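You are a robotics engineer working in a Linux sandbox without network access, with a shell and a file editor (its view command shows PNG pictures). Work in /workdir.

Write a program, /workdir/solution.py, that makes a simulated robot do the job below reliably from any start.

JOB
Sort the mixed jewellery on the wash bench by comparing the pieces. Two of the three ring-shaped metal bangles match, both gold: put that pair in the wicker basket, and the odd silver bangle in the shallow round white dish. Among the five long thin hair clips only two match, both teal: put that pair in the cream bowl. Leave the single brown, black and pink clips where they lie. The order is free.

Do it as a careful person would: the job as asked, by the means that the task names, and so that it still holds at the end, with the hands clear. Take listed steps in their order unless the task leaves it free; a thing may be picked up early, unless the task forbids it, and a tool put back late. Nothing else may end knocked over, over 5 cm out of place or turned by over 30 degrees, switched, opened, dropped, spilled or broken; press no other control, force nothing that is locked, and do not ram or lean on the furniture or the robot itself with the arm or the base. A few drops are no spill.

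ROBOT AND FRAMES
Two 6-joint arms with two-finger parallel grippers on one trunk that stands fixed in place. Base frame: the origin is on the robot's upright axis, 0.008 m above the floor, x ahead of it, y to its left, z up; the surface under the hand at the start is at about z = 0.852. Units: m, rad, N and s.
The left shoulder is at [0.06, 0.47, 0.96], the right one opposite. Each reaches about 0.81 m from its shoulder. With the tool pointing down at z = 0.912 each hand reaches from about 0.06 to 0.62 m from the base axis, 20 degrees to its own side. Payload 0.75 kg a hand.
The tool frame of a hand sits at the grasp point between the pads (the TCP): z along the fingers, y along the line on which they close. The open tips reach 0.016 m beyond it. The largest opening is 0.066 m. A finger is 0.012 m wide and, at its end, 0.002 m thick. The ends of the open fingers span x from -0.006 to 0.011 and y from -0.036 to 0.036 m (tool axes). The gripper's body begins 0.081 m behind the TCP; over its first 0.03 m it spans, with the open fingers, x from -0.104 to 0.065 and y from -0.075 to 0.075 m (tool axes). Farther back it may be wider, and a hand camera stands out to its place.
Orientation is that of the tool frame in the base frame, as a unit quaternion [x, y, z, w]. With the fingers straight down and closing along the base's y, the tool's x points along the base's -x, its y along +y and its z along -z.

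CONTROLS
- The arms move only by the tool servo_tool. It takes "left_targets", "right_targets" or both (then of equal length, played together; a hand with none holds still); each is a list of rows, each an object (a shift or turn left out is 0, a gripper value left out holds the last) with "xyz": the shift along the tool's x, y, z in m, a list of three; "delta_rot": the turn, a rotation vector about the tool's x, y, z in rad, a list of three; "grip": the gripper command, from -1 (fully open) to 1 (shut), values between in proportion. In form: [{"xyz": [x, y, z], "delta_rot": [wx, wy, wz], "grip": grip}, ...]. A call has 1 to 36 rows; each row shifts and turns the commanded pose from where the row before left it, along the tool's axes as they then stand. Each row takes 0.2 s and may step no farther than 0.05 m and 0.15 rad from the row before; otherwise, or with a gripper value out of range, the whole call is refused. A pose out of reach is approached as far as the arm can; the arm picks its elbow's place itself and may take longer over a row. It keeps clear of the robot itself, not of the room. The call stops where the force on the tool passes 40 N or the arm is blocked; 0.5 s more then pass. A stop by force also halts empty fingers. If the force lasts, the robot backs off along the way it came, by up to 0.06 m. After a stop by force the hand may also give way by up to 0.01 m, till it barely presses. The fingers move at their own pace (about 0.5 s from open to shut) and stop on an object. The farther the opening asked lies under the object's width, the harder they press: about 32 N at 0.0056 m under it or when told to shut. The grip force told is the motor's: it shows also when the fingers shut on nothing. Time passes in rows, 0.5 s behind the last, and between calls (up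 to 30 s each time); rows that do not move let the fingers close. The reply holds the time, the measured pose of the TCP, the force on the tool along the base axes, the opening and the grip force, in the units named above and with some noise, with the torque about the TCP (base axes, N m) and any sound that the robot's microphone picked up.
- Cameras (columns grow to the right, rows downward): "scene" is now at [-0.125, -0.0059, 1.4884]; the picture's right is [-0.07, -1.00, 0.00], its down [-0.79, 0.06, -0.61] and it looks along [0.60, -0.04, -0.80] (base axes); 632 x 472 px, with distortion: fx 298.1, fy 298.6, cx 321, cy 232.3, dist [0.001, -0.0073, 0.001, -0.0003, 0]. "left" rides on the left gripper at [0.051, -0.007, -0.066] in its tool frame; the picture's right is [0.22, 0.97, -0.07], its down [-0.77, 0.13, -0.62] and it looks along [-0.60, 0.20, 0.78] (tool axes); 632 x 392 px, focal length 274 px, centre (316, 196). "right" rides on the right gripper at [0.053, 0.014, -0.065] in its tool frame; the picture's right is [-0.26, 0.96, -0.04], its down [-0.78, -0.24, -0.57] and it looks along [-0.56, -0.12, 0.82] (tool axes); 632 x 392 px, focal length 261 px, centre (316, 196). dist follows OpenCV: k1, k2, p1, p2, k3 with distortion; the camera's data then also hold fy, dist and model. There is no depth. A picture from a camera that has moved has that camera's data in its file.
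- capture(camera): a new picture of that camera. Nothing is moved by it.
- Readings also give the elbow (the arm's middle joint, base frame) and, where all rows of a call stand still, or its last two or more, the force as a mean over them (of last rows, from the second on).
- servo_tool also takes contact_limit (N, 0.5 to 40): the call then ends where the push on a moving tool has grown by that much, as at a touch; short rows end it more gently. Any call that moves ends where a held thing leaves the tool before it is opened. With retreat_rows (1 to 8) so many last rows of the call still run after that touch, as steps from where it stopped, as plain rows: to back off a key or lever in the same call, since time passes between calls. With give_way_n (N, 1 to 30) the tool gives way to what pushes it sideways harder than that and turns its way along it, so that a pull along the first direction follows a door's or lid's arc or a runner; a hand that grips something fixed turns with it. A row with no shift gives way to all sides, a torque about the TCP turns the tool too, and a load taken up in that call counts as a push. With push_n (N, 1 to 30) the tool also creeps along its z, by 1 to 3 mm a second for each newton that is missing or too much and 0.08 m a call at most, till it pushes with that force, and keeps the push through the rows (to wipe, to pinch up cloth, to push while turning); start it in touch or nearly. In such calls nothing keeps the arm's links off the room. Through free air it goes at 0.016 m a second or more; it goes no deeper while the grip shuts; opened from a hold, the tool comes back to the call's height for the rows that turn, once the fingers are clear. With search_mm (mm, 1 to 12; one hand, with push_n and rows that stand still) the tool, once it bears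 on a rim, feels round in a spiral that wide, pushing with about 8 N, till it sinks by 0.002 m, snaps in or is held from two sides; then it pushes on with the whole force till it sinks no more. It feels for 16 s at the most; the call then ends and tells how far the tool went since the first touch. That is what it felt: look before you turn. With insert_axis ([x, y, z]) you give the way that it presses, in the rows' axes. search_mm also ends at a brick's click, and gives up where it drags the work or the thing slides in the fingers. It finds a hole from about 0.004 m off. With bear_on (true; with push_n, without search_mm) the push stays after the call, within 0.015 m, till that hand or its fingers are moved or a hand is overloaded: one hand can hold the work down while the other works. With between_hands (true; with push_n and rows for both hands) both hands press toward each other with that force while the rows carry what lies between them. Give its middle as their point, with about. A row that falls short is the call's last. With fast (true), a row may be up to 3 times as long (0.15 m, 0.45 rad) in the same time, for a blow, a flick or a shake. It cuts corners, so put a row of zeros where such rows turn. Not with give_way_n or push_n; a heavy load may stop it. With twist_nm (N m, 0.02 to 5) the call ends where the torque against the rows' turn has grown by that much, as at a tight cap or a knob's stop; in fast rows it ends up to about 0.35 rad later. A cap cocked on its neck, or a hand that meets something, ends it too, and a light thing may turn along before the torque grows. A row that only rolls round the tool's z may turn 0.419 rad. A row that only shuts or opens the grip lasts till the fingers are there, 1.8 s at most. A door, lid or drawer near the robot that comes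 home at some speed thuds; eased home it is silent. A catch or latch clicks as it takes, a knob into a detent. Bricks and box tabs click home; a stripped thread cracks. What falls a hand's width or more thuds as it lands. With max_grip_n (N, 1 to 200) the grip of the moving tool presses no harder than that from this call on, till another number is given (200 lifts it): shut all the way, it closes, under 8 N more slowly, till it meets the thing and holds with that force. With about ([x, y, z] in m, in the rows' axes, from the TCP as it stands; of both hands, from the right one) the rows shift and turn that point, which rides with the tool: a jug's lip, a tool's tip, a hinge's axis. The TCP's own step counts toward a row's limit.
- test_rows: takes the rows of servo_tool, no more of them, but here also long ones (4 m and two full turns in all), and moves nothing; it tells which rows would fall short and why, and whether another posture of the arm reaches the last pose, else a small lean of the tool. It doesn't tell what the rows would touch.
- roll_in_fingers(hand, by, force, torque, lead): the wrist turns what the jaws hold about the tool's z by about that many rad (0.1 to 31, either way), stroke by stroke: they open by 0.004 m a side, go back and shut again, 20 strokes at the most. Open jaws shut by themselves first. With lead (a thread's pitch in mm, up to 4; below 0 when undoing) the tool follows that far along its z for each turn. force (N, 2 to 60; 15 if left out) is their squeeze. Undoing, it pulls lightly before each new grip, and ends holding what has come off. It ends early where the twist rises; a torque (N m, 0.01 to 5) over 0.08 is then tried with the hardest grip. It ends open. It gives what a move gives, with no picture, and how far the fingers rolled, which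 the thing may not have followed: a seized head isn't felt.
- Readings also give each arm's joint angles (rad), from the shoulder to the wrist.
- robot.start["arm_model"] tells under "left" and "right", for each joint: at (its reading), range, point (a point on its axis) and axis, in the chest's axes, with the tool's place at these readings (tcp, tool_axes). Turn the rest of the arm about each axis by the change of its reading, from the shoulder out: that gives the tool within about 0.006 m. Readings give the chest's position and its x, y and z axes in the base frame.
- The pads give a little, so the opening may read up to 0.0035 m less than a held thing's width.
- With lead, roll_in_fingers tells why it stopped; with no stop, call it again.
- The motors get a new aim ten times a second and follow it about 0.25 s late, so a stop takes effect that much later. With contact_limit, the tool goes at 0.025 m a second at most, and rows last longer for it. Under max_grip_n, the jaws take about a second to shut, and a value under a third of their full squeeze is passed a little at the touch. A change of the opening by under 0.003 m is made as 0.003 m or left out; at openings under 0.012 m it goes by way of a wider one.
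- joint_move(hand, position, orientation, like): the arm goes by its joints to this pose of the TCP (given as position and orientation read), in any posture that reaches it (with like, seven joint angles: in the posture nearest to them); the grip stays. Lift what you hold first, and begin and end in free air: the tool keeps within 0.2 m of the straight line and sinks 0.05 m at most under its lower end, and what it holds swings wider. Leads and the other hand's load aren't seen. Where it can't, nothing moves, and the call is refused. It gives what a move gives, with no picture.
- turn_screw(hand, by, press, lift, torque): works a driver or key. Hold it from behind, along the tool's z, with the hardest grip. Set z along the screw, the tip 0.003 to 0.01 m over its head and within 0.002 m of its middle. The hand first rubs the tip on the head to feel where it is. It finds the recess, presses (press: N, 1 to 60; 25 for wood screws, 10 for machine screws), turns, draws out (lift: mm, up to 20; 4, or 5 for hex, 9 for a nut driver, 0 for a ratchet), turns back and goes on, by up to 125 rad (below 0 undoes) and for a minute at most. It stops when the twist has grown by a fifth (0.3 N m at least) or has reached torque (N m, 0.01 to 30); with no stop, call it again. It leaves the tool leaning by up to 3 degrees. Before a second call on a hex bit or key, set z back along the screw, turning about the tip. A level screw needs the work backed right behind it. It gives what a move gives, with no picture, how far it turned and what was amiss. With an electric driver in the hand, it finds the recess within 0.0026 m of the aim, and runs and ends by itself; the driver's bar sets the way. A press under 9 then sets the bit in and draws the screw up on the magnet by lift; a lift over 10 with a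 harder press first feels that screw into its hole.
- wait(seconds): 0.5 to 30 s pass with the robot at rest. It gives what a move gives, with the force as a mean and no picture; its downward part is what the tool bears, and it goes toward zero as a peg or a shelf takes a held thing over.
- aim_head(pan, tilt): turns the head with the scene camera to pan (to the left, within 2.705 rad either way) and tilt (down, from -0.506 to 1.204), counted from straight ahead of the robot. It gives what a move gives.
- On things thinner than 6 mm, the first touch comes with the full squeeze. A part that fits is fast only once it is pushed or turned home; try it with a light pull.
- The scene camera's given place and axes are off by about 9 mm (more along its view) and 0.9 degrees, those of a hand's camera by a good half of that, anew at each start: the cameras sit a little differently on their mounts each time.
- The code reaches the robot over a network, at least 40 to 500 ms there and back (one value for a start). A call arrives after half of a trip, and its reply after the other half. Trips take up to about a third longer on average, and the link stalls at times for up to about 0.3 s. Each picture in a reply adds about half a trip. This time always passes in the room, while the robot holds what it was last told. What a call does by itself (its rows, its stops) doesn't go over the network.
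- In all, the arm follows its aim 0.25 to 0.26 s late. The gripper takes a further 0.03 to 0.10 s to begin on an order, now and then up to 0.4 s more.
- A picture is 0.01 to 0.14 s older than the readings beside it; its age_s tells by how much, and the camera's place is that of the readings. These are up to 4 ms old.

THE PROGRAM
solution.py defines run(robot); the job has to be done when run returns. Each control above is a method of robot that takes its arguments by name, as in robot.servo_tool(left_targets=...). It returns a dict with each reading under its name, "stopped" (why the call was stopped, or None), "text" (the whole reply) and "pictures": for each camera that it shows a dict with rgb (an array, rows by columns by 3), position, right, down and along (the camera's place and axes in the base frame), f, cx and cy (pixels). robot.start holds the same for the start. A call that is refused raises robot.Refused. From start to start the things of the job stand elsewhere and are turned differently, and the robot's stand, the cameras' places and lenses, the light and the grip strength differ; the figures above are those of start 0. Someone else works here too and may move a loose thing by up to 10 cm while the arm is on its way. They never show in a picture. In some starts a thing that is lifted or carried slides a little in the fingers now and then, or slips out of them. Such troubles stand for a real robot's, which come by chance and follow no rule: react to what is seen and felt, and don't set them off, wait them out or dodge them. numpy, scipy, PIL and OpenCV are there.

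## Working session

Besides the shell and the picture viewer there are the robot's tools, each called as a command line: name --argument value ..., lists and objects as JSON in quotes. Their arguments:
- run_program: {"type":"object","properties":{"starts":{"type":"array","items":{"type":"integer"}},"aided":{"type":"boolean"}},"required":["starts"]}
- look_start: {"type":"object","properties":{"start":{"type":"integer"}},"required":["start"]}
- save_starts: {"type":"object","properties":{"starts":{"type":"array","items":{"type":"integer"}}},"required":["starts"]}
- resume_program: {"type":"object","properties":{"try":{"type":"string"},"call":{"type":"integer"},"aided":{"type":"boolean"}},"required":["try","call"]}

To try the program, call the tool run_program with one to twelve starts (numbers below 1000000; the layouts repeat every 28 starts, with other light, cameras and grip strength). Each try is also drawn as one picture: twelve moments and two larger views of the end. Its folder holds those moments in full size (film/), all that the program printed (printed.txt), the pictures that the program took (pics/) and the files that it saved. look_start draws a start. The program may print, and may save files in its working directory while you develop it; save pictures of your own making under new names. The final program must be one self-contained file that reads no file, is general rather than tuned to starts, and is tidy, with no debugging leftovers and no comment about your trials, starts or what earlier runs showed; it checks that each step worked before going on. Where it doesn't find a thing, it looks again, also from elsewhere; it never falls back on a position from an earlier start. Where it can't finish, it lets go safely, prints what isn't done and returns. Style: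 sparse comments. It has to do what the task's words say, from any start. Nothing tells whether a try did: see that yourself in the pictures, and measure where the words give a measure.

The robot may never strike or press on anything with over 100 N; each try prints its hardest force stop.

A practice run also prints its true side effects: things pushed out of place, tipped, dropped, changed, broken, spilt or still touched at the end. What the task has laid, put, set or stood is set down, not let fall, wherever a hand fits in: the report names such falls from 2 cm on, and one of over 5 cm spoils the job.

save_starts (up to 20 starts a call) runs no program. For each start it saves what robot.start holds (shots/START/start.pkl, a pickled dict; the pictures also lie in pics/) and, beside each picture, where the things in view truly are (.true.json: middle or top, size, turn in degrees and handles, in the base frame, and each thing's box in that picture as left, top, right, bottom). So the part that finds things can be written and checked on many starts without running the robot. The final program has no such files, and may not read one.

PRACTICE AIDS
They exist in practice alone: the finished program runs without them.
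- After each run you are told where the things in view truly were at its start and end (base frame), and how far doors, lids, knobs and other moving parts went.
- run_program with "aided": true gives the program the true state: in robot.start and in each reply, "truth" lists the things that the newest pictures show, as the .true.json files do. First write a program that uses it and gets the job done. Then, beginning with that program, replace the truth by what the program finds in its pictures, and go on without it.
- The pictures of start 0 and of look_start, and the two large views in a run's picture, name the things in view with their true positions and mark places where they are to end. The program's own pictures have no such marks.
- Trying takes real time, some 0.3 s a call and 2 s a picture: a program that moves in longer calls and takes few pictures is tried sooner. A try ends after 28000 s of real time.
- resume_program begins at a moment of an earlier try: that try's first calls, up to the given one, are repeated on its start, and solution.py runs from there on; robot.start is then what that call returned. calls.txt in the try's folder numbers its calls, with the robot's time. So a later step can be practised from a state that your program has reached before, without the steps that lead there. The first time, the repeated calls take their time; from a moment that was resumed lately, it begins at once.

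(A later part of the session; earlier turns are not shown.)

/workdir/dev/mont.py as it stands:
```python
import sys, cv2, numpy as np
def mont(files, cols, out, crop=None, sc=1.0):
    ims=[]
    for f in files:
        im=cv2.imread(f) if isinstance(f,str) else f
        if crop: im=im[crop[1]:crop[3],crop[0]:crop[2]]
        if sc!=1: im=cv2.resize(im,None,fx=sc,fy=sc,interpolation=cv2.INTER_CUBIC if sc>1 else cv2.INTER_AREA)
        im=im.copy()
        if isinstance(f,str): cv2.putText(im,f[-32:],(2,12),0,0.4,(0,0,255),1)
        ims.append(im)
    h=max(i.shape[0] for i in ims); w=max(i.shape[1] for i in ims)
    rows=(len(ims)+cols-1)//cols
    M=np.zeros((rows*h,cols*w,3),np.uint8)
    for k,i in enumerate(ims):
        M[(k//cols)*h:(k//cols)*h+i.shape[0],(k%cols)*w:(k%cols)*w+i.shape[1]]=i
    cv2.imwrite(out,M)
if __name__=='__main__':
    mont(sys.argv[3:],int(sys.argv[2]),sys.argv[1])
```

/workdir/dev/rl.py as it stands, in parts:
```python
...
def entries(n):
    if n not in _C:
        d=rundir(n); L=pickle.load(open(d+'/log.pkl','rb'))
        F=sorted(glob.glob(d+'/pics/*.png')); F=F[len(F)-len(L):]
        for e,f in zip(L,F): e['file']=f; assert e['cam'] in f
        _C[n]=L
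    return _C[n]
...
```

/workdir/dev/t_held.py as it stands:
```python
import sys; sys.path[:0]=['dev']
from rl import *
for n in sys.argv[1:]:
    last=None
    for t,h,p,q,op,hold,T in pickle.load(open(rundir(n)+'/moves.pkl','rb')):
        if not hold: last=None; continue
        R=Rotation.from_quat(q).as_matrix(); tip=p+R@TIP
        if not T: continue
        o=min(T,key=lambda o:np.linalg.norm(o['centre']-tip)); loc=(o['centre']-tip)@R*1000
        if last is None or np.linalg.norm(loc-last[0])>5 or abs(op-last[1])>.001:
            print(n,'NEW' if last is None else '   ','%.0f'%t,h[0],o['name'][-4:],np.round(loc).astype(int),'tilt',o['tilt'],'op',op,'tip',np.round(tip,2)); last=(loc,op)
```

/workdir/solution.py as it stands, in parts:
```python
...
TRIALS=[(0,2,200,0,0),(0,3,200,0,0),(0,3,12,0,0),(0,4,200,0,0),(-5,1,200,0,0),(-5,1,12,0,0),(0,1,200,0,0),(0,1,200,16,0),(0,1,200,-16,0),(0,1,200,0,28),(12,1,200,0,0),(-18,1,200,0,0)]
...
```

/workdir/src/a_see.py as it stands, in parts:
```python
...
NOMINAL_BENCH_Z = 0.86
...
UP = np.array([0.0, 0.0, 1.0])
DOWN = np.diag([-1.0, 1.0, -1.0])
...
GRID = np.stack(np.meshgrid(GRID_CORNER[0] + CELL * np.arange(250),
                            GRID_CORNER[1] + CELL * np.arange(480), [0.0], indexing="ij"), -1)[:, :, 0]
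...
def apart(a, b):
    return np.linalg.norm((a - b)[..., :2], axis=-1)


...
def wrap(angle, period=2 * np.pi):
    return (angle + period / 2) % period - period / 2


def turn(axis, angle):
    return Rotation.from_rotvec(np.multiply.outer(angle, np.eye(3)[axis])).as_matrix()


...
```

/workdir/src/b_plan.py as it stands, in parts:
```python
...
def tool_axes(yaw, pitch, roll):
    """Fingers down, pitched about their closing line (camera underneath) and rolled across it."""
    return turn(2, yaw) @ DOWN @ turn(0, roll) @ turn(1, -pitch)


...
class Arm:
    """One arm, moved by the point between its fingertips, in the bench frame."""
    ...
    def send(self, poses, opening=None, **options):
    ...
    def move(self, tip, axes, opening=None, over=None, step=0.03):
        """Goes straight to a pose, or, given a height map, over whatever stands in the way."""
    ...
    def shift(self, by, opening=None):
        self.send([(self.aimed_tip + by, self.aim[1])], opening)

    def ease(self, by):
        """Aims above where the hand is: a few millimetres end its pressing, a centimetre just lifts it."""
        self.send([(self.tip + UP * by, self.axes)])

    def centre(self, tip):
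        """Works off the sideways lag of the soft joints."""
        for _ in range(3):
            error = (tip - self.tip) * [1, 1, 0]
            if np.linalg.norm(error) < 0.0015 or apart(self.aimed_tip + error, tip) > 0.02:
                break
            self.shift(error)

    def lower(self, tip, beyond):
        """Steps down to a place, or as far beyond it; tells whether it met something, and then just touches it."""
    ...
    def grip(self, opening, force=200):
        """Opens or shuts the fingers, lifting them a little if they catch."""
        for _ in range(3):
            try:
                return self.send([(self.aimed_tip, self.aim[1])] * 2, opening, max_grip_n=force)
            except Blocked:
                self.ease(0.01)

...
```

```bash
cd /workdir && for s in 17; do sed 's/stopped in //; s/(right hand): the held thing left the tool;\?/LEFT/' runs/015_start$s/exp.txt; done
```

```text
a0 h2 F200 r0 p0 t0=0: [-2 0 -0.6 t0 o10.9 f11]P27 z0 0.9 h 0.2 [-1 0 -0.9 t1 o10.9 f22][-4 1 -0.1 t3 o10.5 f21] 0.1,o10.5 0.1,o10.5 0.2,o10.5 0.2,o10.5 0.2,o10.5 0.2,o10.5 0.2,o10.5 0.3,o10.5
a0 h3 F200 r0 p0 t0=0: [-2 0 -0.6 t0 o11.2 f4]P26 z0 1.1 h 0.1 [-1 0 -0.9 t2 o10.5 f25][-3 0 -0.7 t2 o10.5 f25] -0.8,o10.5 -1.4,o10.5 -0.2,o10.5 -0.5,o10.5 0.3,o10.5 -0.1,o10.5 -0.6,o10.5 0.2,o10.5
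a0 h3 F12 r0 p0 t0=0: [-6 0 -0.6 t0 o10.9 f12]P29 z0 1.2 h 0.0 [-5 0 -0.9 t1 o10.9 f12][-8 0 -1.3 t4 o10.9 f11] -1.0,o10.9 14.5,o8.8 row 1 LEFT[-7 -1 18.6 t90 o0.0 f3]
a0 h4 F200 r0 p0 t0=90: [2 3 -4.6 t90 o10.9 f5]P28 z0 0.9 h -0.2 [2 3 -5.2 t91 o10.1 f25][1 3 -4.7 t86 o10.1 f25] -5.2,o10.1 -4.5,o9.8 -5.4,o9.8 -4.9,o9.8 -5.2,o9.8 -4.7,o9.5 -5.6,o9.5 -5.4,o9.5
a-5 h1 F200 r0 p0 t0=90: [7 2 -4.6 t89 o10.9 f8]P26 z0 0.9 h -0.2 [7 2 -5.3 t90 o10.5 f22][6 2 -5.1 t86 o10.5 f22] -4.9,o10.5 -5.4,o10.5 -4.8,o10.5 -5.0,o10.5 -4.9,o10.1 -4.4,o10.1 -4.7,o10.1 -5.1,o10.1
a-5 h1 F12 r0 p0 t0=90: [6 2 -4.8 t88 o10.9 f9]P33 z0 0.8 h -0.3 [6 2 -5.6 t90 o10.9 f13][4 1 -5.4 t86 o10.9 f13] -4.9,o10.9 -4.8,o10.9 -5.2,o10.9 -5.5,o10.9 -5.4,o10.9 -5.5,o10.9 -5.5,o10.9 -5.1,o10.9
a0 h1 F200 r0 p0 t0=90: [-2 3 -3.8 t89 o10.9 f4]P32 z0 1.1 h -0.2 [-1 3 -4.9 t90 o10.1 f26][-3 2 -5.3 t86 o10.1 f25] -5.4,o10.1 -5.1,o10.1 -4.9,o9.8 -5.2,o9.8 -5.2,o9.8 -5.2,o9.8 -4.6,o9.8 -5.4,o9.8
a0 h1 F200 r16 p0 t0=90: [1 3 0.4 t91 o10.1 f9]P28 z0 5.1 h 1.3 [1 3 -0.6 t92 o10.1 f23][0 3 -0.5 t88 o9.8 f23] row 8 LEFT[-2 26 14.5 t0 o0.7 f0]
a0 h1 F200 r0 p28 t0=0: [3 7 -4.5 t0 o11.2 f4]P19 z0 -0.8 h 0.3 [3 8 -4.8 t2 o10.5 f25][3 4 -5.4 t6 o10.5 f26] row 25 LEFT[16 25 12.6 t60 o0.0 f0]
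a12 h1 F200 r0 p0 t0=60: [-11 -1 -0.3 t2 o10.9 f9]P29 z0 1.1 h -0.3 [-9 0 -0.8 t0 o10.5 f22][-11 -1 -0.4 t4 o10.5 f22] -0.4,o10.5 row 16 LEFT[-4 -18 23.0 t0 o0.0 f20]
a-18 h1 F200 r0 p0 t0=0: [20 -1 -1.2 t3 o10.9 f11]P25 z0 0.9 h 0.2 [21 -1 -2.1 t0 o10.5 f22][19 -2 -2.0 t5 o10.5 f23] -2.0,o10.5 -1.2,o10.5 -2.3,o10.5 -1.9,o10.5 -1.3,o10.5 -1.5,o10.5 -1.3,o10.5 -1.4,o10.5
```

```bash
cd /workdir && ls runs/013_start11/pics/*right.png | wc -l; python3 - <<'E'
import cv2,glob,sys
sys.path[:0]=['dev']
from rl import *
F=sorted(glob.glob('runs/013_start11/pics/*right.png'))
a=cv2.imread(entries('11:17')[22]['file'])[0:130,240:400]
a=cv2.resize(a,None,fx=3,fy=3,interpolation=cv2.INTER_CUBIC)
mont([a]+[cv2.imread(f) for f in (F[2],F[-3],F[-1])],2,'dev/m0.png',sc=1)
E
```

```text
11
```

View /workdir/dev/m0.png

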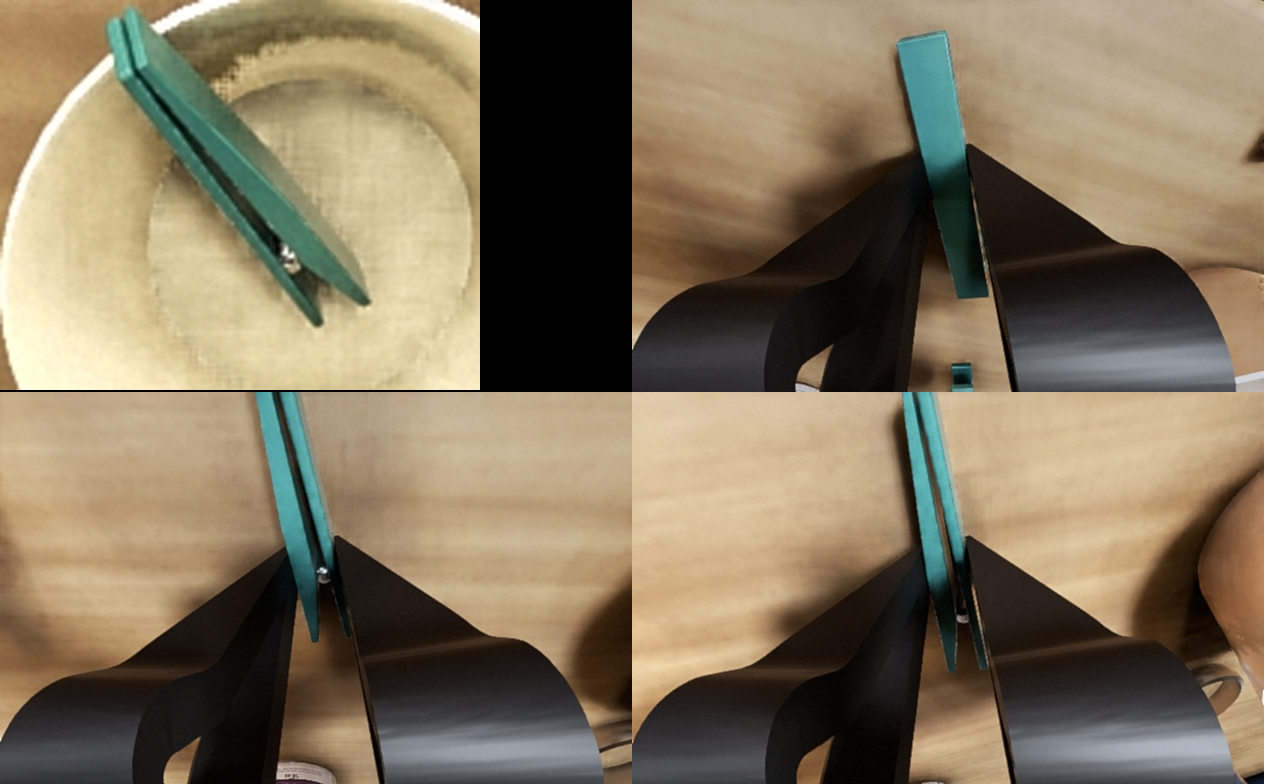

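```bash
cd /workdir && cat > dev/exp_grip5.py <<'E'


def run(robot):
    origin = UP * NOMINAL_BENCH_Z
    arms = [Arm(robot, "left", origin), Arm(robot, "right", origin)]
    last = {}
    orig = robot.servo_tool
    class R:
        start, Refused, capture = robot.start, robot.Refused, staticmethod(robot.capture)
        @staticmethod
        def servo_tool(**kw):
            last["r"] = orig(**kw)
            return last["r"]
    for arm, s in zip(arms, (1, -1)):
        arm.robot = R
        arm.move(np.array([0.25, 0.45 * s, 0.21]), DOWN)
    last["r"] = robot.capture(camera="scene")
    out = open("exp.txt", "w")
    clips = lambda: [t for t in last["r"]["truth"] if t["name"] == "hair clip" and "centre" in t]
    clip = lambda near: min(clips(), key=lambda t: apart(np.array(t["centre"]), near))
    def room(c):
        d = sorted(apart(np.array(t["centre"]), np.array(c["centre"])) - max(t["size"][:2]) / 2 for t in last["r"]["truth"]
                   if "centre" in t and "size" in t and abs(t["centre"][2] - 0.9) < 0.1 and t["size"][0] < 0.3 and t is not c)
        return d[0] - (c["tilt"] > 5) - (c["centre"][0] < 0.3) * 0.05
    origin[2] = clips()[0]["foot_top_z"][0]
    def state():
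        c = clip(arm.tip)
        loc = (c["centre"] - origin - arm.tip) @ arm.axes * 1000
        return "[%d %.1f t%d o%.1f]" % (-(c["centre"] - origin - arm.tip) @ turn(2, np.radians(c["yaw"]))[:, 0] * 1000, loc[2], c["tilt"], arm.opening * 1000)
    def press():
        ease, arm.ease = arm.ease, lambda by: None
        arm.lower(arm.tip * [1, 1, 0] + UP * 0.002, 0.02)
        arm.ease = ease
    for along, mode, force, roll, pitch in TRIALS:
        c = max(clips(), key=room)
        arm = arms[int(c["centre"][1] < 0)]
        home = (np.array(c["centre"]) - origin) * [1, 1, 0]
        yaw = np.radians(c["yaw"])
        tip = home + turn(2, yaw)[:, 0] * along / 1000
        axes = tool_axes(wrap(yaw, np.pi), np.radians(pitch), np.radians(roll))
        line = "%s a%d %s F%d r%d p%d room%d: " % (arm.side[0], along, mode, force, roll, pitch, room(c) * 1000)
        try:
            arm.move(tip + UP * 0.035, axes, 0.045, over=np.zeros(GRID.shape[:2]) + 0.02)
            arm.centre(tip)
            arm.lower(tip + UP * 0.002, 0.02)
            arm.grip(0.017)
            press()
            arm.ease(-0.002)
            arm.grip(0.0, force)
            line += "f%d " % last["r"][arm.side + "_grasp_force"] + state()
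            base = arm.tip.copy()
            arm.move(base + UP * 0.022, axes, step=0.012)
            line += state()
            for k in range(5):
                if mode == "rot":
                    arm.send([(base + [0, 0, 0.02], turn(2, 0.5 * s) @ axes) for s in (1, -1, 1, -1, 0)])
                elif mode == "tra":
                    arm.send([(base + [0.03 * s, 0.03 * s, 0.02], axes) for s in (1, -1) * 7 + (0,)])
                elif mode == "ver":
                    arm.send([(base + [0, 0, 0.032 + 0.015 * s], axes) for s in (1, 1, -1, -1) * 7])
                else:
                    arm.send([(base + [0.02 * s, 0.02 * s, 0.02], turn(2, 0.5 * s) @ axes) for s in (1, -1, 1, -1, 0)])
                line += " " + ",".join(state()[1:].split()[:2])
            arm.move(tip + UP * (base[2] - 0.002), axes, step=0.008)
        except Blocked as e:
            line += " " + str(e)[11:18] + ("LEFT" if "left the" in str(e) else str(e)) + state()
        try:
            arm.grip(0.03)
            arm.shift(UP * 0.04)
        except Blocked:
            pass
        out.write(line + "\n"); out.flush()
E
(cat src/a_see.py src/b_plan.py | grep -v '# DEV'; echo 'TRIALS=[(0,"mix",200,0,0),(-17,"mix",200,0,0),(8,"tra",200,0,0),(8,"rot",200,0,0),(-17,"mix",200,0,25),(8,"mix",200,0,25)]'; cat dev/exp_grip5.py) > solution.py; python3 -m py_compile solution.py
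```

```text
(no output)
```

run_program --starts '[17,11,45,8,13]' --aided true

```text
start 17: the program ran to its end; ended at 271 s after 164 calls; force stops 0; side effects: hair clip tipped; hair clip was pushed out of place; hair clip was let fall 2 cm into its place; picture: runs/016_start17/film.png
truly, at the start (base frame, m): bangle middle [0.491, 0.28, 0.867], turned -89.0 degrees; guest basket top [0.395, 0.122, 0.867], turned 175.0 degrees; bangle middle [0.353, 0.285, 0.867], turned -68.0 degrees; hair clip middle [0.535, -0.23, 0.863], turned 19.0 degrees; salts bowl top [0.433, -0.144, 0.866], turned 80.0 degrees; hair clip middle [0.357, -0.359, 0.863], turned 113.0 degrees; bangle middle [0.553, -0.115, 0.867], turned -26.0 degrees; spare soap dish top [0.603, 0.049, 0.866], turned -74.0 degrees; hair clip middle [0.481, -0.328, 0.863], turned -154.0 degrees; hair clip middle [0.459, 0.412, 0.863], turned 30.0 degrees; hair clip middle [0.313, -0.14, 0.863], turned 86.0 degrees; hair clip jaw middle [0.313, -0.143, 0.87], turned to -0.0 degrees (shut 0.0, open 19.0); salts bowl middle [0.433, -0.144, 0.885], turned 80.0 degrees; hair clip jaw middle [0.358, -0.362, 0.87], turned to -0.0 degrees (shut 0.0, open 19.0); hair clip jaw middle [0.532, -0.231, 0.87], turned to -0.0 degrees (shut 0.0, open 19.0); hair clip jaw middle [0.483, -0.327, 0.87], turned to -0.0 degrees (shut 0.0, open 19.0)
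truly, at the end (base frame, m): bangle middle [0.491, 0.28, 0.867], turned -89.0 degrees; guest basket top [0.395, 0.122, 0.867], turned 175.0 degrees; bangle middle [0.353, 0.285, 0.867], turned -68.0 degrees; salts bowl top [0.467, -0.137, 0.866], turned 106.0 degrees; bangle middle [0.553, -0.115, 0.867], turned -26.0 degrees; spare soap dish top [0.603, 0.049, 0.866], turned -74.0 degrees; hair clip middle [0.46, 0.412, 0.863], turned 30.0 degrees; hair clip middle [0.315, -0.169, 0.867], turned 70.0 degrees; hair clip jaw middle [0.457, 0.411, 0.87], turned to -0.0 degrees (shut 0.0, open 19.0); hair clip jaw middle [0.307, -0.169, 0.867], turned to -0.0 degrees (shut 0.0, open 19.0); wooden spatula middle [0.576, 0.403, 0.863], turned -87.0 degrees; salts bowl middle [0.467, -0.137, 0.885], turned 106.0 degrees; face mask cup middle [0.641, 0.372, 0.891], turned -91.0 degrees; hair clip jaw middle [0.379, -0.341, 0.87], turned to -0.0 degrees (shut 0.0, open 19.0); hair clip jaw middle [0.483, -0.327, 0.87], turned to -0.0 degrees (shut 0.0, open 19.0); soap blanks drawer middle [0.497, 0.237, 0.733], slid to 0.0 (shut 0.0, open 0.328)
truly, parts that move: hair clip jaw turns from 0 (shut) to 19 (open) degrees: -0 at the start, -0 to -0 on the way, -0 at the end; hair clip jaw turns from 0 (shut) to 19 (open) degrees: -0 at the start, -0 to -0 on the way, -0 at the end; hair clip jaw turns from 0 (shut) to 19 (open) degrees: -0 at the start, -0 to -0 on the way, -0 at the end; hair clip jaw turns from 0 (shut) to 19 (open) degrees: -0 at the start, -0 to -0 on the way, -0 at the end; hair clip jaw turns from 0 (shut) to 19 (open) degrees: -0 at the start, -0 to -0 on the way, -0 at the end; hand lotion pump slides from 0 (shut) to 13 (open) mm: -0 at the start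, -0 to -0 on the way, -0 at the end; wax drawer slides from 0 (shut) to 328 (open) mm: 0 at the start, 0 to 0 on the way, 0 at the end; hair clip jaw turns from 0 (shut) to 19 (open) degrees: -0 at the start, -0 to -0 on the way, -0 at the end

start 11: the program ran to its end; ended at 254 s after 165 calls; force stops 0; side effects: none; picture: runs/016_start11/film.png
truly, at the start (base frame, m): bangle middle [0.431, 0.194, 0.867], turned -109.0 degrees; guest basket top [0.374, 0.06, 0.867], turned 6.0 degrees; bangle middle [0.297, 0.27, 0.867], turned -134.0 degrees; hair clip middle [0.511, -0.198, 0.863], turned 28.0 degrees; salts bowl top [0.377, -0.131, 0.866], turned -158.0 degrees; hair clip middle [0.368, -0.302, 0.863], turned -135.0 degrees; bangle middle [0.506, -0.118, 0.867], turned -85.0 degrees; spare soap dish top [0.557, 0.079, 0.866], turned -94.0 degrees; hair clip middle [0.356, -0.438, 0.863], turned 165.0 degrees; hair clip middle [0.417, 0.412, 0.863], turned 81.0 degrees; hair clip middle [0.268, -0.148, 0.863], turned 111.0 degrees; hair clip jaw middle [0.269, -0.151, 0.871], turned to -0.0 degrees (shut 0.0, open 19.0); salts bowl middle [0.377, -0.131, 0.889], turned -158.0 degrees; guest basket middle [0.374, 0.06, 0.886], turned 6.0 degrees; hair clip jaw middle [0.37, -0.3, 0.871], turned to -0.0 degrees (shut 0.0, open 19.0); hair clip jaw middle [0.509, -0.2, 0.871], turned to -0.0 degrees (shut 0.0, open 19.0)
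truly, at the end (base frame, m): bangle middle [0.431, 0.194, 0.867], turned -109.0 degrees; guest basket top [0.374, 0.06, 0.867], turned 6.0 degrees; bangle middle [0.297, 0.27, 0.867], turned -134.0 degrees; hair clip middle [0.511, -0.198, 0.863], turned 28.0 degrees; salts bowl top [0.377, -0.131, 0.866], turned -158.0 degrees; hair clip middle [0.364, -0.294, 0.863], turned -119.0 degrees; bangle middle [0.506, -0.118, 0.867], turned -85.0 degrees; spare soap dish top [0.557, 0.079, 0.866], turned -94.0 degrees; hair clip middle [0.417, 0.41, 0.863], turned 84.0 degrees; hair clip middle [0.268, -0.148, 0.863], turned 107.0 degrees; hair clip jaw middle [0.417, 0.407, 0.871], turned to -0.0 degrees (shut 0.0, open 19.0); hair clip jaw middle [0.365, -0.291, 0.871], turned to -0.0 degrees (shut 0.0, open 19.0); wooden spatula middle [0.491, 0.404, 0.863], turned -82.0 degrees; hair clip jaw middle [0.359, -0.438, 0.871], turned to -0.0 degrees (shut 0.0, open 19.0); face mask cup middle [0.558, 0.38, 0.891], turned -86.0 degrees; salts bowl middle [0.377, -0.131, 0.889], turned -158.0 degrees
truly, parts that move: hair clip jaw turns from 0 (shut) to 19 (open) degrees: -0 at the start, -0 to -0 on the way, -0 at the end; hair clip jaw turns from 0 (shut) to 19 (open) degrees: -0 at the start, -0 to -0 on the way, -0 at the end; hair clip jaw turns from 0 (shut) to 19 (open) degrees: -0 at the start, -0 to -0 on the way, -0 at the end; hair clip jaw turns from 0 (shut) to 19 (open) degrees: -0 at the start, -0 to -0 on the way, -0 at the end; hair clip jaw turns from 0 (shut) to 19 (open) degrees: -0 at the start, -0 to -0 on the way, -0 at the end; hair clip jaw turns from 0 (shut) to 19 (open) degrees: -0 at the start, -0 to -0 on the way, -0 at the end; hair clip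 jaw turns from 0 (shut) to 19 (open) degrees: -0 at the start, -0 to -0 on the way, -0 at the end; hair clip jaw turns from 0 (shut) to 19 (open) degrees: -0 at the start, -0 to -0 on the way, -0 at the end

start 45: the program ran to its end; ended at 425 s after 184 calls; force stops 0; side effects: hair clip was to be left alone; picture: runs/016_start45/film.png
truly, at the start (base frame, m): bangle middle [0.491, 0.28, 0.867], turned -89.0 degrees; guest basket top [0.395, 0.122, 0.867], turned 175.0 degrees; bangle middle [0.353, 0.285, 0.867], turned -68.0 degrees; hair clip middle [0.535, -0.23, 0.863], turned 19.0 degrees; salts bowl top [0.433, -0.144, 0.866], turned 80.0 degrees; hair clip middle [0.357, -0.359, 0.863], turned 113.0 degrees; bangle middle [0.553, -0.115, 0.867], turned -26.0 degrees; spare soap dish top [0.603, 0.049, 0.866], turned -74.0 degrees; hair clip middle [0.481, -0.328, 0.863], turned -154.0 degrees; hair clip middle [0.459, 0.412, 0.863], turned 30.0 degrees; hair clip middle [0.313, -0.14, 0.863], turned 86.0 degrees; hair clip jaw middle [0.313, -0.143, 0.87], turned to -0.0 degrees (shut 0.0, open 19.0); salts bowl middle [0.433, -0.144, 0.885], turned 80.0 degrees; hair clip jaw middle [0.358, -0.362, 0.87], turned to -0.0 degrees (shut 0.0, open 19.0); soap bar middle [0.601, 0.723, 0.874], turned -99.0 degrees; cleaning sponge middle [0.609, 0.603, 0.879]
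truly, at the end (base frame, m): bangle middle [0.491, 0.28, 0.867], turned -89.0 degrees; guest basket top [0.395, 0.122, 0.867], turned 175.0 degrees; bangle middle [0.353, 0.285, 0.867], turned -68.0 degrees; salts bowl top [0.439, -0.148, 0.866], turned 78.0 degrees; hair clip middle [0.427, -0.423, 0.863], turned 112.0 degrees; bangle middle [0.553, -0.115, 0.867], turned -26.0 degrees; spare soap dish top [0.603, 0.049, 0.866], turned -74.0 degrees; hair clip middle [0.481, -0.328, 0.863], turned -154.0 degrees; hair clip middle [0.457, 0.416, 0.863], turned 30.0 degrees; hair clip middle [0.331, -0.144, 0.863], turned 89.0 degrees; hair clip jaw middle [0.454, 0.415, 0.87], turned to -0.0 degrees (shut 0.0, open 19.0); hair clip jaw middle [0.33, -0.146, 0.87], turned to -0.0 degrees (shut 0.0, open 19.0); salts bowl middle [0.439, -0.148, 0.885], turned 78.0 degrees; wooden spatula middle [0.576, 0.403, 0.863], turned -87.0 degrees; face mask cup middle [0.641, 0.372, 0.891], turned -91.0 degrees; hair clip jaw middle [0.532, -0.231, 0.87], turned to -0.0 degrees (shut 0.0, open 19.0)
truly, parts that move: hair clip jaw turns from 0 (shut) to 19 (open) degrees: -0 at the start, -0 to -0 on the way, -0 at the end; hair clip jaw turns from 0 (shut) to 19 (open) degrees: -0 at the start, -0 to -0 on the way, -0 at the end; hair clip jaw turns from 0 (shut) to 19 (open) degrees: -0 at the start, -0 to -0 on the way, -0 at the end; hair clip jaw turns from 0 (shut) to 19 (open) degrees: -0 at the start, -0 to -0 on the way, -0 at the end; hand lotion pump slides from 0 (shut) to 13 (open) mm: -0 at the start, -0 to -0 on the way, -0 at the end; hair clip jaw turns from 0 (shut) to 19 (open) degrees: -0 at the start, -0 to -0 on the way, -0 at the end; wax drawer slides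 from 0 (shut) to 328 (open) mm: 0 at the start, 0 to 0 on the way, 0 at the end; hair clip jaw turns from 0 (shut) to 19 (open) degrees: -0 at the start, -0 to -0 on the way, -0 at the end

start 8: the program ran to its end; ended at 330 s after 163 calls; force stops 0; side effects: hair clip was to be left alone; picture: runs/016_start8/film.png
truly, at the start (base frame, m): bangle middle [0.384, 0.322, 0.866], turned -77.0 degrees; guest basket top [0.362, 0.12, 0.866], turned -5.0 degrees; bangle middle [0.307, 0.275, 0.866], turned 162.0 degrees; hair clip middle [0.443, -0.301, 0.862], turned -21.0 degrees; salts bowl top [0.357, -0.056, 0.864], turned 104.0 degrees; hair clip middle [0.401, -0.233, 0.862], turned -113.0 degrees; bangle middle [0.473, -0.117, 0.866], turned 12.0 degrees; spare soap dish top [0.563, 0.129, 0.864], turned -98.0 degrees; hair clip middle [0.336, -0.216, 0.862], turned -37.0 degrees; hair clip middle [0.298, 0.449, 0.862], turned 174.0 degrees; hair clip middle [0.26, -0.15, 0.862], turned 79.0 degrees; hair clip jaw middle [0.26, -0.152, 0.869], turned to -0.0 degrees (shut 0.0, open 19.0); guest basket middle [0.362, 0.12, 0.886], turned -5.0 degrees; salts bowl middle [0.357, -0.056, 0.885], turned 104.0 degrees; hair clip jaw middle [0.334, -0.214, 0.869], turned to -0.0 degrees (shut 0.0, open 19.0); hair clip jaw middle [0.402, -0.23, 0.869], turned to -0.0 degrees (shut 0.0, open 19.0)
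truly, at the end (base frame, m): bangle middle [0.384, 0.322, 0.866], turned -77.0 degrees; guest basket top [0.362, 0.12, 0.866], turned -5.0 degrees; bangle middle [0.307, 0.275, 0.866], turned 162.0 degrees; salts bowl top [0.357, -0.056, 0.864], turned 104.0 degrees; hair clip middle [0.401, -0.233, 0.862], turned -113.0 degrees; bangle middle [0.473, -0.117, 0.866], turned 12.0 degrees; spare soap dish top [0.563, 0.129, 0.864], turned -98.0 degrees; hair clip middle [0.336, -0.216, 0.862], turned -37.0 degrees; hair clip middle [0.287, 0.42, 0.862], turned 157.0 degrees; hair clip middle [0.26, -0.15, 0.862], turned 79.0 degrees; hair clip jaw middle [0.29, 0.419, 0.869], turned to -0.0 degrees (shut 0.0, open 19.0); wooden spatula middle [0.489, 0.462, 0.862], turned -84.0 degrees; face mask cup middle [0.555, 0.434, 0.89], turned -88.0 degrees; soap blanks drawer middle [0.419, 0.291, 0.732], slid to 0.0 (shut 0.0, open 0.328); water jug middle [0.544, 0.269, 0.923], turned -128.0 degrees; hair clip jaw middle [0.44, -0.3, 0.869], turned to -0.0 degrees (shut 0.0, open 19.0)
truly, parts that move: hair clip jaw turns from 0 (shut) to 19 (open) degrees: -0 at the start, -0 to -0 on the way, -0 at the end; hair clip jaw turns from 0 (shut) to 19 (open) degrees: -0 at the start, -0 to -0 on the way, -0 at the end; hair clip jaw turns from 0 (shut) to 19 (open) degrees: -0 at the start, -0 to -0 on the way, -0 at the end; hair clip jaw turns from 0 (shut) to 19 (open) degrees: -0 at the start, -0 to -0 on the way, -0 at the end; hair clip jaw turns from 0 (shut) to 19 (open) degrees: -0 at the start, -0 to -0 on the way, -0 at the end; hair clip jaw turns from 0 (shut) to 19 (open) degrees: -0 at the start, -0 to 0.1 on the way, -0 at the end; soap blanks drawer slides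 from 0 (shut) to 328 (open) mm: 0 at the start, 0 to 0 on the way, 0 at the end; hair clip jaw turns from 0 (shut) to 19 (open) degrees: -0 at the start, -0 to -0 on the way, -0 at the end

start 13: the program ran to its end; ended at 254 s after 167 calls; force stops 1, the hardest at 40 N; side effects: hair clip tipped; hair clip was pushed out of place; hair clip was to be left alone; picture: runs/016_start13/film.png
truly, at the start (base frame, m): bangle middle [0.491, 0.242, 0.875], turned 97.0 degrees; guest basket top [0.413, 0.075, 0.875], turned 169.0 degrees; bangle middle [0.355, 0.266, 0.875], turned 42.0 degrees; hair clip middle [0.372, -0.251, 0.87], turned 52.0 degrees; salts bowl top [0.413, -0.118, 0.873], turned -123.0 degrees; hair clip middle [0.443, -0.251, 0.87], turned 132.0 degrees; bangle middle [0.527, -0.102, 0.875], turned 12.0 degrees; spare soap dish top [0.62, 0.014, 0.873], turned -79.0 degrees; hair clip middle [0.299, -0.295, 0.87], turned 145.0 degrees; hair clip middle [0.478, 0.342, 0.87], turned -131.0 degrees; hair clip middle [0.301, -0.121, 0.87], turned -134.0 degrees; hair clip jaw middle [0.303, -0.118, 0.878], turned to -0.0 degrees (shut 0.0, open 19.0); guest basket middle [0.413, 0.075, 0.895], turned 169.0 degrees; salts bowl middle [0.413, -0.118, 0.895], turned -123.0 degrees; hair clip jaw middle [0.37, -0.253, 0.878], turned to -0.0 degrees (shut 0.0, open 19.0); hair clip jaw middle [0.301, -0.297, 0.878], turned to -0.0 degrees (shut 0.0, open 19.0)
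truly, at the end (base frame, m): bangle middle [0.514, 0.268, 0.875], turned 102.0 degrees; guest basket top [0.413, 0.075, 0.875], turned 169.0 degrees; bangle middle [0.355, 0.266, 0.875], turned 42.0 degrees; hair clip middle [0.372, -0.251, 0.87], turned 52.0 degrees; salts bowl top [0.413, -0.118, 0.873], turned -123.0 degrees; hair clip middle [0.443, -0.251, 0.87], turned 132.0 degrees; spare soap dish top [0.62, 0.014, 0.873], turned -79.0 degrees; hair clip middle [0.31, -0.114, 0.875], turned -128.0 degrees; hair clip jaw middle [0.318, -0.117, 0.875], turned to -0.0 degrees (shut 0.0, open 19.0); hair clip jaw middle [0.482, 0.317, 0.878], turned to -0.0 degrees (shut 0.0, open 19.0); salts bowl middle [0.413, -0.118, 0.895], turned -123.0 degrees; wooden spatula middle [0.603, 0.382, 0.87], turned -93.0 degrees; hair clip jaw middle [0.37, -0.253, 0.878], turned to -0.0 degrees (shut 0.0, open 19.0); water jug middle [0.627, 0.183, 0.931], turned -137.0 degrees; face mask cup middle [0.664, 0.344, 0.899], turned -97.0 degrees; guest basket middle [0.413, 0.075, 0.895], turned 169.0 degrees
truly, parts that move: hair clip jaw turns from 0 (shut) to 19 (open) degrees: -0 at the start, -0 to -0 on the way, -0 at the end; hair clip jaw turns from 0 (shut) to 19 (open) degrees: -0 at the start, -0 to -0 on the way, -0 at the end; hair clip jaw turns from 0 (shut) to 19 (open) degrees: -0 at the start, -0 to -0 on the way, -0 at the end; hair clip jaw turns from 0 (shut) to 19 (open) degrees: -0 at the start, -0 to -0 on the way, -0 at the end; hair clip jaw turns from 0 (shut) to 19 (open) degrees: -0 at the start, -0 to -0 on the way, -0 at the end; hand lotion pump slides from 0 (shut) to 13 (open) mm: -0 at the start, -0 to -0 on the way, -0 at the end; hair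 clip jaw turns from 0 (shut) to 19 (open) degrees: -0 at the start, -0 to -0 on the way, -0 at the end; hair clip jaw turns from 0 (shut) to 19 (open) degrees: -0 at the start, -0 to -0 on the way, -0 at the end
```

```bash
cd /workdir && for s in runs/016_*; do echo $s; cat $s/exp.txt; done
```

```text
runs/016_start11
r a0 mix F200 r0 p0 room89: f31 [-3 -3.2 t5 o12.2][-3 -3.5 t7 o12.2] row 27 LEFT[-10 19.7 t0 o0.0]
l a-17 mix F200 r0 p0 room150: f30 [-19 -3.0 t0 o12.2][-18 -2.3 t3 o12.2] -19,-2.7 -19,-2.7 -19,-1.5 -19,-1.5 -18,-1.7
r a8 tra F200 r0 p0 room85: f30 [9 -3.4 t0 o12.2][7 -3.5 t3 o12.2] 8,-4.0 7,-3.8 7,-3.1 6,-1.8 7,-2.4
r a8 rot F200 r0 p0 room77: f30 [4 -1.9 t2 o12.2][4 -2.6 t4 o12.2] 4,-1.4 row 21 LEFT[7 12.7 t0 o0.0]
r a-17 mix F200 r0 p25 room83: f30 [-21 -11.4 t3 o12.2][-22 -11.5 t5 o12.2] -22,-11.0 -22,-9.0 row 3 (LEFT[-36 3.6 t0 o0.0]
r a8 mix F200 r0 p25 room82: f31 [4 1.7 t2 o12.2][3 0.9 t4 o12.2] 3,1.5 row 20 LEFT[11 18.9 t0 o0.0]
runs/016_start13
r a0 mix F200 r0 p0 room102: f32 [-3 -0.7 t0 o11.8][-2 -1.2 t3 o11.8] -2,-0.8 row 19 LEFT[-19 17.4 t90 o0.0]
l a-17 mix F200 r0 p0 room65: f33 [-17 -0.2 t3 o11.8][-16 -0.3 t1 o11.8] -17,-0.3 -17,0.3 -17,1.4 row 16 stopped in row 16 (left hand): the force on the tool passed its limit at 40 N (the readings are from after the stop); the commanded pose is now the measured one[-13 14.3 t0 o0.0]
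l a8 tra F200 r0 p0 room47: f33 [9 -1.1 t2 o11.8][9 -1.0 t2 o11.8] 9,0.2 9,0.8 9,0.4 9,1.1 9,2.2
l a8 rot F200 r0 p0 room42: f32 [6 -0.5 t1 o11.8][6 -0.6 t2 o11.8] 6,-0.1 6,1.1 6,1.1 row 18 LEFT[7 16.9 t0 o0.0]
l a-17 mix F200 r0 p25 room37: f32 [-22 -10.9 t2 o11.8][-20 -11.2 t3 o11.8] -21,-10.5 row 26 LEFT[-10 7.0 t0 o0.0]
l a8 mix F200 r0 p25 room27: f33 [4 9.1 t0 o3.2][6 23.6 t0 o3.2] 5,29.5 row 20 LEFT[-11 18.4 t0 o0.0]
runs/016_start17
r a0 mix F200 r0 p0 room182: f24 [2 -0.9 t1 o10.5][3 -0.6 t2 o10.5] row 27 LEFT[2 18.3 t0 o0.0]
l a-17 mix F200 r0 p0 room100: f25 [-13 -1.3 t0 o10.5][-13 -1.9 t3 o10.5] -13,-1.4 -13,-0.7 -13,0.0 -13,-0.4 -13,0.0
r a8 tra F200 r0 p0 room86: f25 [9 -0.8 t2 o10.5][10 -0.8 t2 o10.5] 10,-1.2 row 16 LEFT[-3 16.2 t0 o0.0]
r a8 rot F200 r0 p0 room153: f24 [10 -1.2 t3 o10.5][10 -1.8 t4 o10.5] 10,-1.3 10,-1.3 10,-1.4 10,-1.7 10,-1.4
r a-17 mix F200 r0 p25 room70: f25 [-15 9.8 t1 o10.5][-15 9.6 t4 o10.5] -14,10.4 -14,9.4 row 14 LEFT[-17 17.8 t0 o0.0]
r a8 mix F200 r0 p25 room145: f25 [10 0.2 t5 o10.5][11 -0.6 t5 o10.5] row 16 LEFT[26 11.8 t90 o0.0]
runs/016_start45
r a0 mix F200 r0 p0 room182: f21 [2 -0.9 t2 o10.5][2 -1.3 t3 o10.5] 2,-0.8 2,-1.5 2,-1.5 1,-1.0 1,-1.3
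l a-17 mix F200 r0 p0 room100: f22 [-12 -1.2 t0 o10.5][-12 -1.1 t3 o10.5] -13,-1.1 -12,-0.8 -12,-1.0 -12,-0.7 -13,-0.9
r a8 tra F200 r0 p0 room86: f17 [97 -2.0 t0 o0.0][98 10.7 t0 o0.0] 97,19.5 98,20.0 98,19.5 98,19.2 97,20.1
r a8 rot F200 r0 p0 room195: f22 [10 -1.1 t3 o10.5][11 -1.7 t3 o10.5] 11,-2.1 11,-1.2 11,-1.7 11,-1.8 11,-1.8
r a-17 mix F200 r0 p25 room76: f21 [-18 -11.6 t1 o10.5][-17 -11.4 t2 o10.5] -18,-11.0 -17,-11.1 -17,-11.0 -17,-11.3 -18,-11.4
r a8 mix F200 r0 p25 room182: f21 [10 1.1 t1 o10.5][11 0.7 t3 o10.5] 12,0.2 11,0.9 12,0.8 12,1.0 12,1.0
runs/016_start8
l a0 mix F200 r0 p0 room68: f33 [-3 -1.8 t0 o11.1][-2 -2.2 t3 o11.1] -2,-1.2 -2,-1.8 -2,-2.0 -2,-1.2 -3,-1.8
l a-17 mix F200 r0 p0 room65: f32 [-20 -2.3 t0 o11.1][-18 -2.3 t3 o11.1] -19,-2.3 -19,-2.3 -19,-2.0 -19,-2.5 -19,-2.3
l a8 tra F200 r0 p0 room114: f33 [1 -1.6 t0 o11.1][1 -1.6 t3 o11.1] 1,-1.7 1,-1.4 2,-1.9 2,-1.5 3,-2.0
l a8 rot F200 r0 p0 room113: f33 [2 -1.5 t0 o11.1][1 -1.3 t3 o11.1] 1,-0.6 1,-0.6 1,-1.6 2,-1.4 1,-1.6
l a-17 mix F200 r0 p25 room110: f32 [-21 -6.9 t1 o10.9][-21 -6.4 t4 o10.9] -22,-7.0 -22,-6.1 -24,-6.6 row 17 LEFT[-34 4.6 t0 o0.0]
l a8 mix F200 r0 p25 room51: f33 [5 5.4 t0 o11.1][4 4.9 t2 o10.9] 4,5.3 4,6.1 3,6.6 row 17 LEFT[0 17.6 t0 o0.0]
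```

```bash
cd /workdir && grep -c "left the tool" runs/0*/dev.txt runs/0*/printed.txt | grep -v ':0'; grep -h "slipped" runs/00[3-9]*/printed.txt; python3 dev/t_held.py 11:17 11:11 | grep ngle; ls runs/004_start0 runs/005_start28 runs/006_start56; cat runs/006_start56/printed.txt | tail -20 | cut -c1-200
```

```text
runs/008_start1/dev.txt:3
runs/010_start17/dev.txt:2
runs/010_start8/dev.txt:1
runs/011_start11/dev.txt:4
runs/011_start17/dev.txt:5
runs/008_start1/printed.txt:3
runs/010_start17/printed.txt:2
runs/010_start8/printed.txt:1
runs/011_start11/printed.txt:4
runs/011_start17/printed.txt:5
The silver bangle slipped out of the fingers.
The silver bangle slipped out of the fingers.
The silver bangle slipped out of the fingers.
11:17 NEW 31 l ngle [ -1 -32  -7] tilt 1 op 0.0063 tip [0.35 0.33 0.95]
11:17     47 l ngle [  0 -27  -8] tilt 0 op 0.0136 tip [0.38 0.12 0.87]
11:17 NEW 78 l ngle [-3 29 -6] tilt 2 op 0.0038 tip [0.46 0.29 0.95]
11:17     94 l ngle [-3 31 -4] tilt 0 op 0.0136 tip [0.43 0.1  0.87]
11:17 NEW 268 r ngle [ -5 -24 -10] tilt 9 op 0.0053 tip [ 0.49 -0.09  0.93]
11:17     272 r ngle [ 10 -19   5] tilt 7 op 0.0053 tip [ 0.54 -0.01  0.95]
11:17     281 r ngle [ 15 -25  14] tilt 0 op 0.014 tip [0.58 0.06 0.9 ]
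11:11 NEW 28 l ngle [  6 -32  -9] tilt 6 op 0.0037 tip [0.3  0.31 0.96]
11:11     38 l ngle [  9 -29  -9] tilt 5 op 0.0037 tip [0.37 0.06 0.87]
11:11     41 l ngle [  8 -29  -6] tilt 0 op 0.0136 tip [0.37 0.06 0.87]
11:11 NEW 73 l ngle [ 8 30 -6] tilt 5 op 0.0044 tip [0.39 0.21 0.95]
11:11     75 l ngle [11 34 -4] tilt 5 op 0.0044 tip [0.37 0.05 0.96]
11:11     88 l ngle [10 36 -4] tilt 0 op 0.0136 tip [0.4  0.02 0.87]
11:11 NEW 224 l ngle [  3 -16  -6] tilt 13 op 0.0035 tip [ 0.48 -0.06  0.93]
11:11     226 l ngle [ 12 -18   4] tilt 17 op 0.0035 tip [0.51 0.11 0.95]
11:11     236 l ngle [ 23 -30  14] tilt 0 op 0.0145 tip [0.58 0.1  0.9 ]
runs/004_start0:
calls.txt
film
film.png
log.pkl
pics
printed.txt
solution.py

runs/005_start28:
calls.txt
film
film.png
log.pkl
pics
printed.txt
solution.py

runs/006_start56:
calls.txt
film
film.png
log.pkl
pics
printed.txt
solution.py
set 100.0 [ 0.3204 -0.1442  0.8836] err [0.0031 0.0025 0.0086] F [3.0, 2.3, 9.4] 0.0115 33.3 
   true [0.323, -0.147, 0.883] -96.0 0 [0.881, 0.884]
open 102.5 [ 0.3205 -0.1442  0.8836] err [0.0032 0.0025 0.0086] F [-2.9, -2.1, -1.7] 0.0216 0.0 
   true [0.324, -0.147, 0.88] -95.0 19 [0.876, 0.884]
   true [0.324, -0.149, 0.879] -97.0 28 [0.87, 0.887]
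pre 114.3 [ 0.3882 -0.3244  0.8694] err [0.0042 0.0004 0.0057] F [3.1, 0.3, 7.8] 0.0294 0.0 
touch 118.9 [ 0.3881 -0.3237  0.8531] err [0.0041 0.0011 0.0234] F [0.5, 0.4, 3.8] 0.029 0.0 stopped in row 19 (right hand): the force on the tool changed by as much as was 
   true [0.388, -0.324, 0.854] -82.0 0 [0.852, 0.855]
shut 120.5 [ 0.3883 -0.3237  0.8532] err [0.0043 0.0011 0.0001] F [0.1, 0.6, -0.4] 0.0115 33.1 
   true [0.387, -0.324, 0.854] -82.0 0 [0.852, 0.856]
lift 123.5 [ 0.3887 -0.3247  0.9606] err [ 0.0007 -0.0007 -0.0114] F [-0.1, 1.8, -8.8] 0.0115 32.7 
   true [0.388, -0.324, 0.962] -82.0 2 [0.96, 0.964]
   true [0.349, -0.148, 1.005] -81.0 1 [1.003, 1.007]
   true [0.343, -0.15, 0.902] -81.0 1 [0.9, 0.905]
pre 132.9 [ 0.3437 -0.1448  0.9027] err [0.0063 0.0019 0.0064] F [1.4, 0.6, 5.0] 0.0115 33.6 
set 136.8 [ 0.3436 -0.1442  0.8905] err [0.0062 0.0025 0.0092] F [1.7, 2.7, 7.6] 0.0115 33.2 
   true [0.345, -0.147, 0.89] -81.0 1 [0.888, 0.892]
open 139.1 [ 0.3438 -0.1444  0.8905] err [0.0064 0.0023 0.0092] F [2.8, 2.7, 1.4] 0.0214 0.1 
   true [0.341, -0.144, 0.88] -99.0 38 [0.86, 0.899]
   true [0.341, -0.144, 0.88] -99.0 38 [0.86, 0.899]
```

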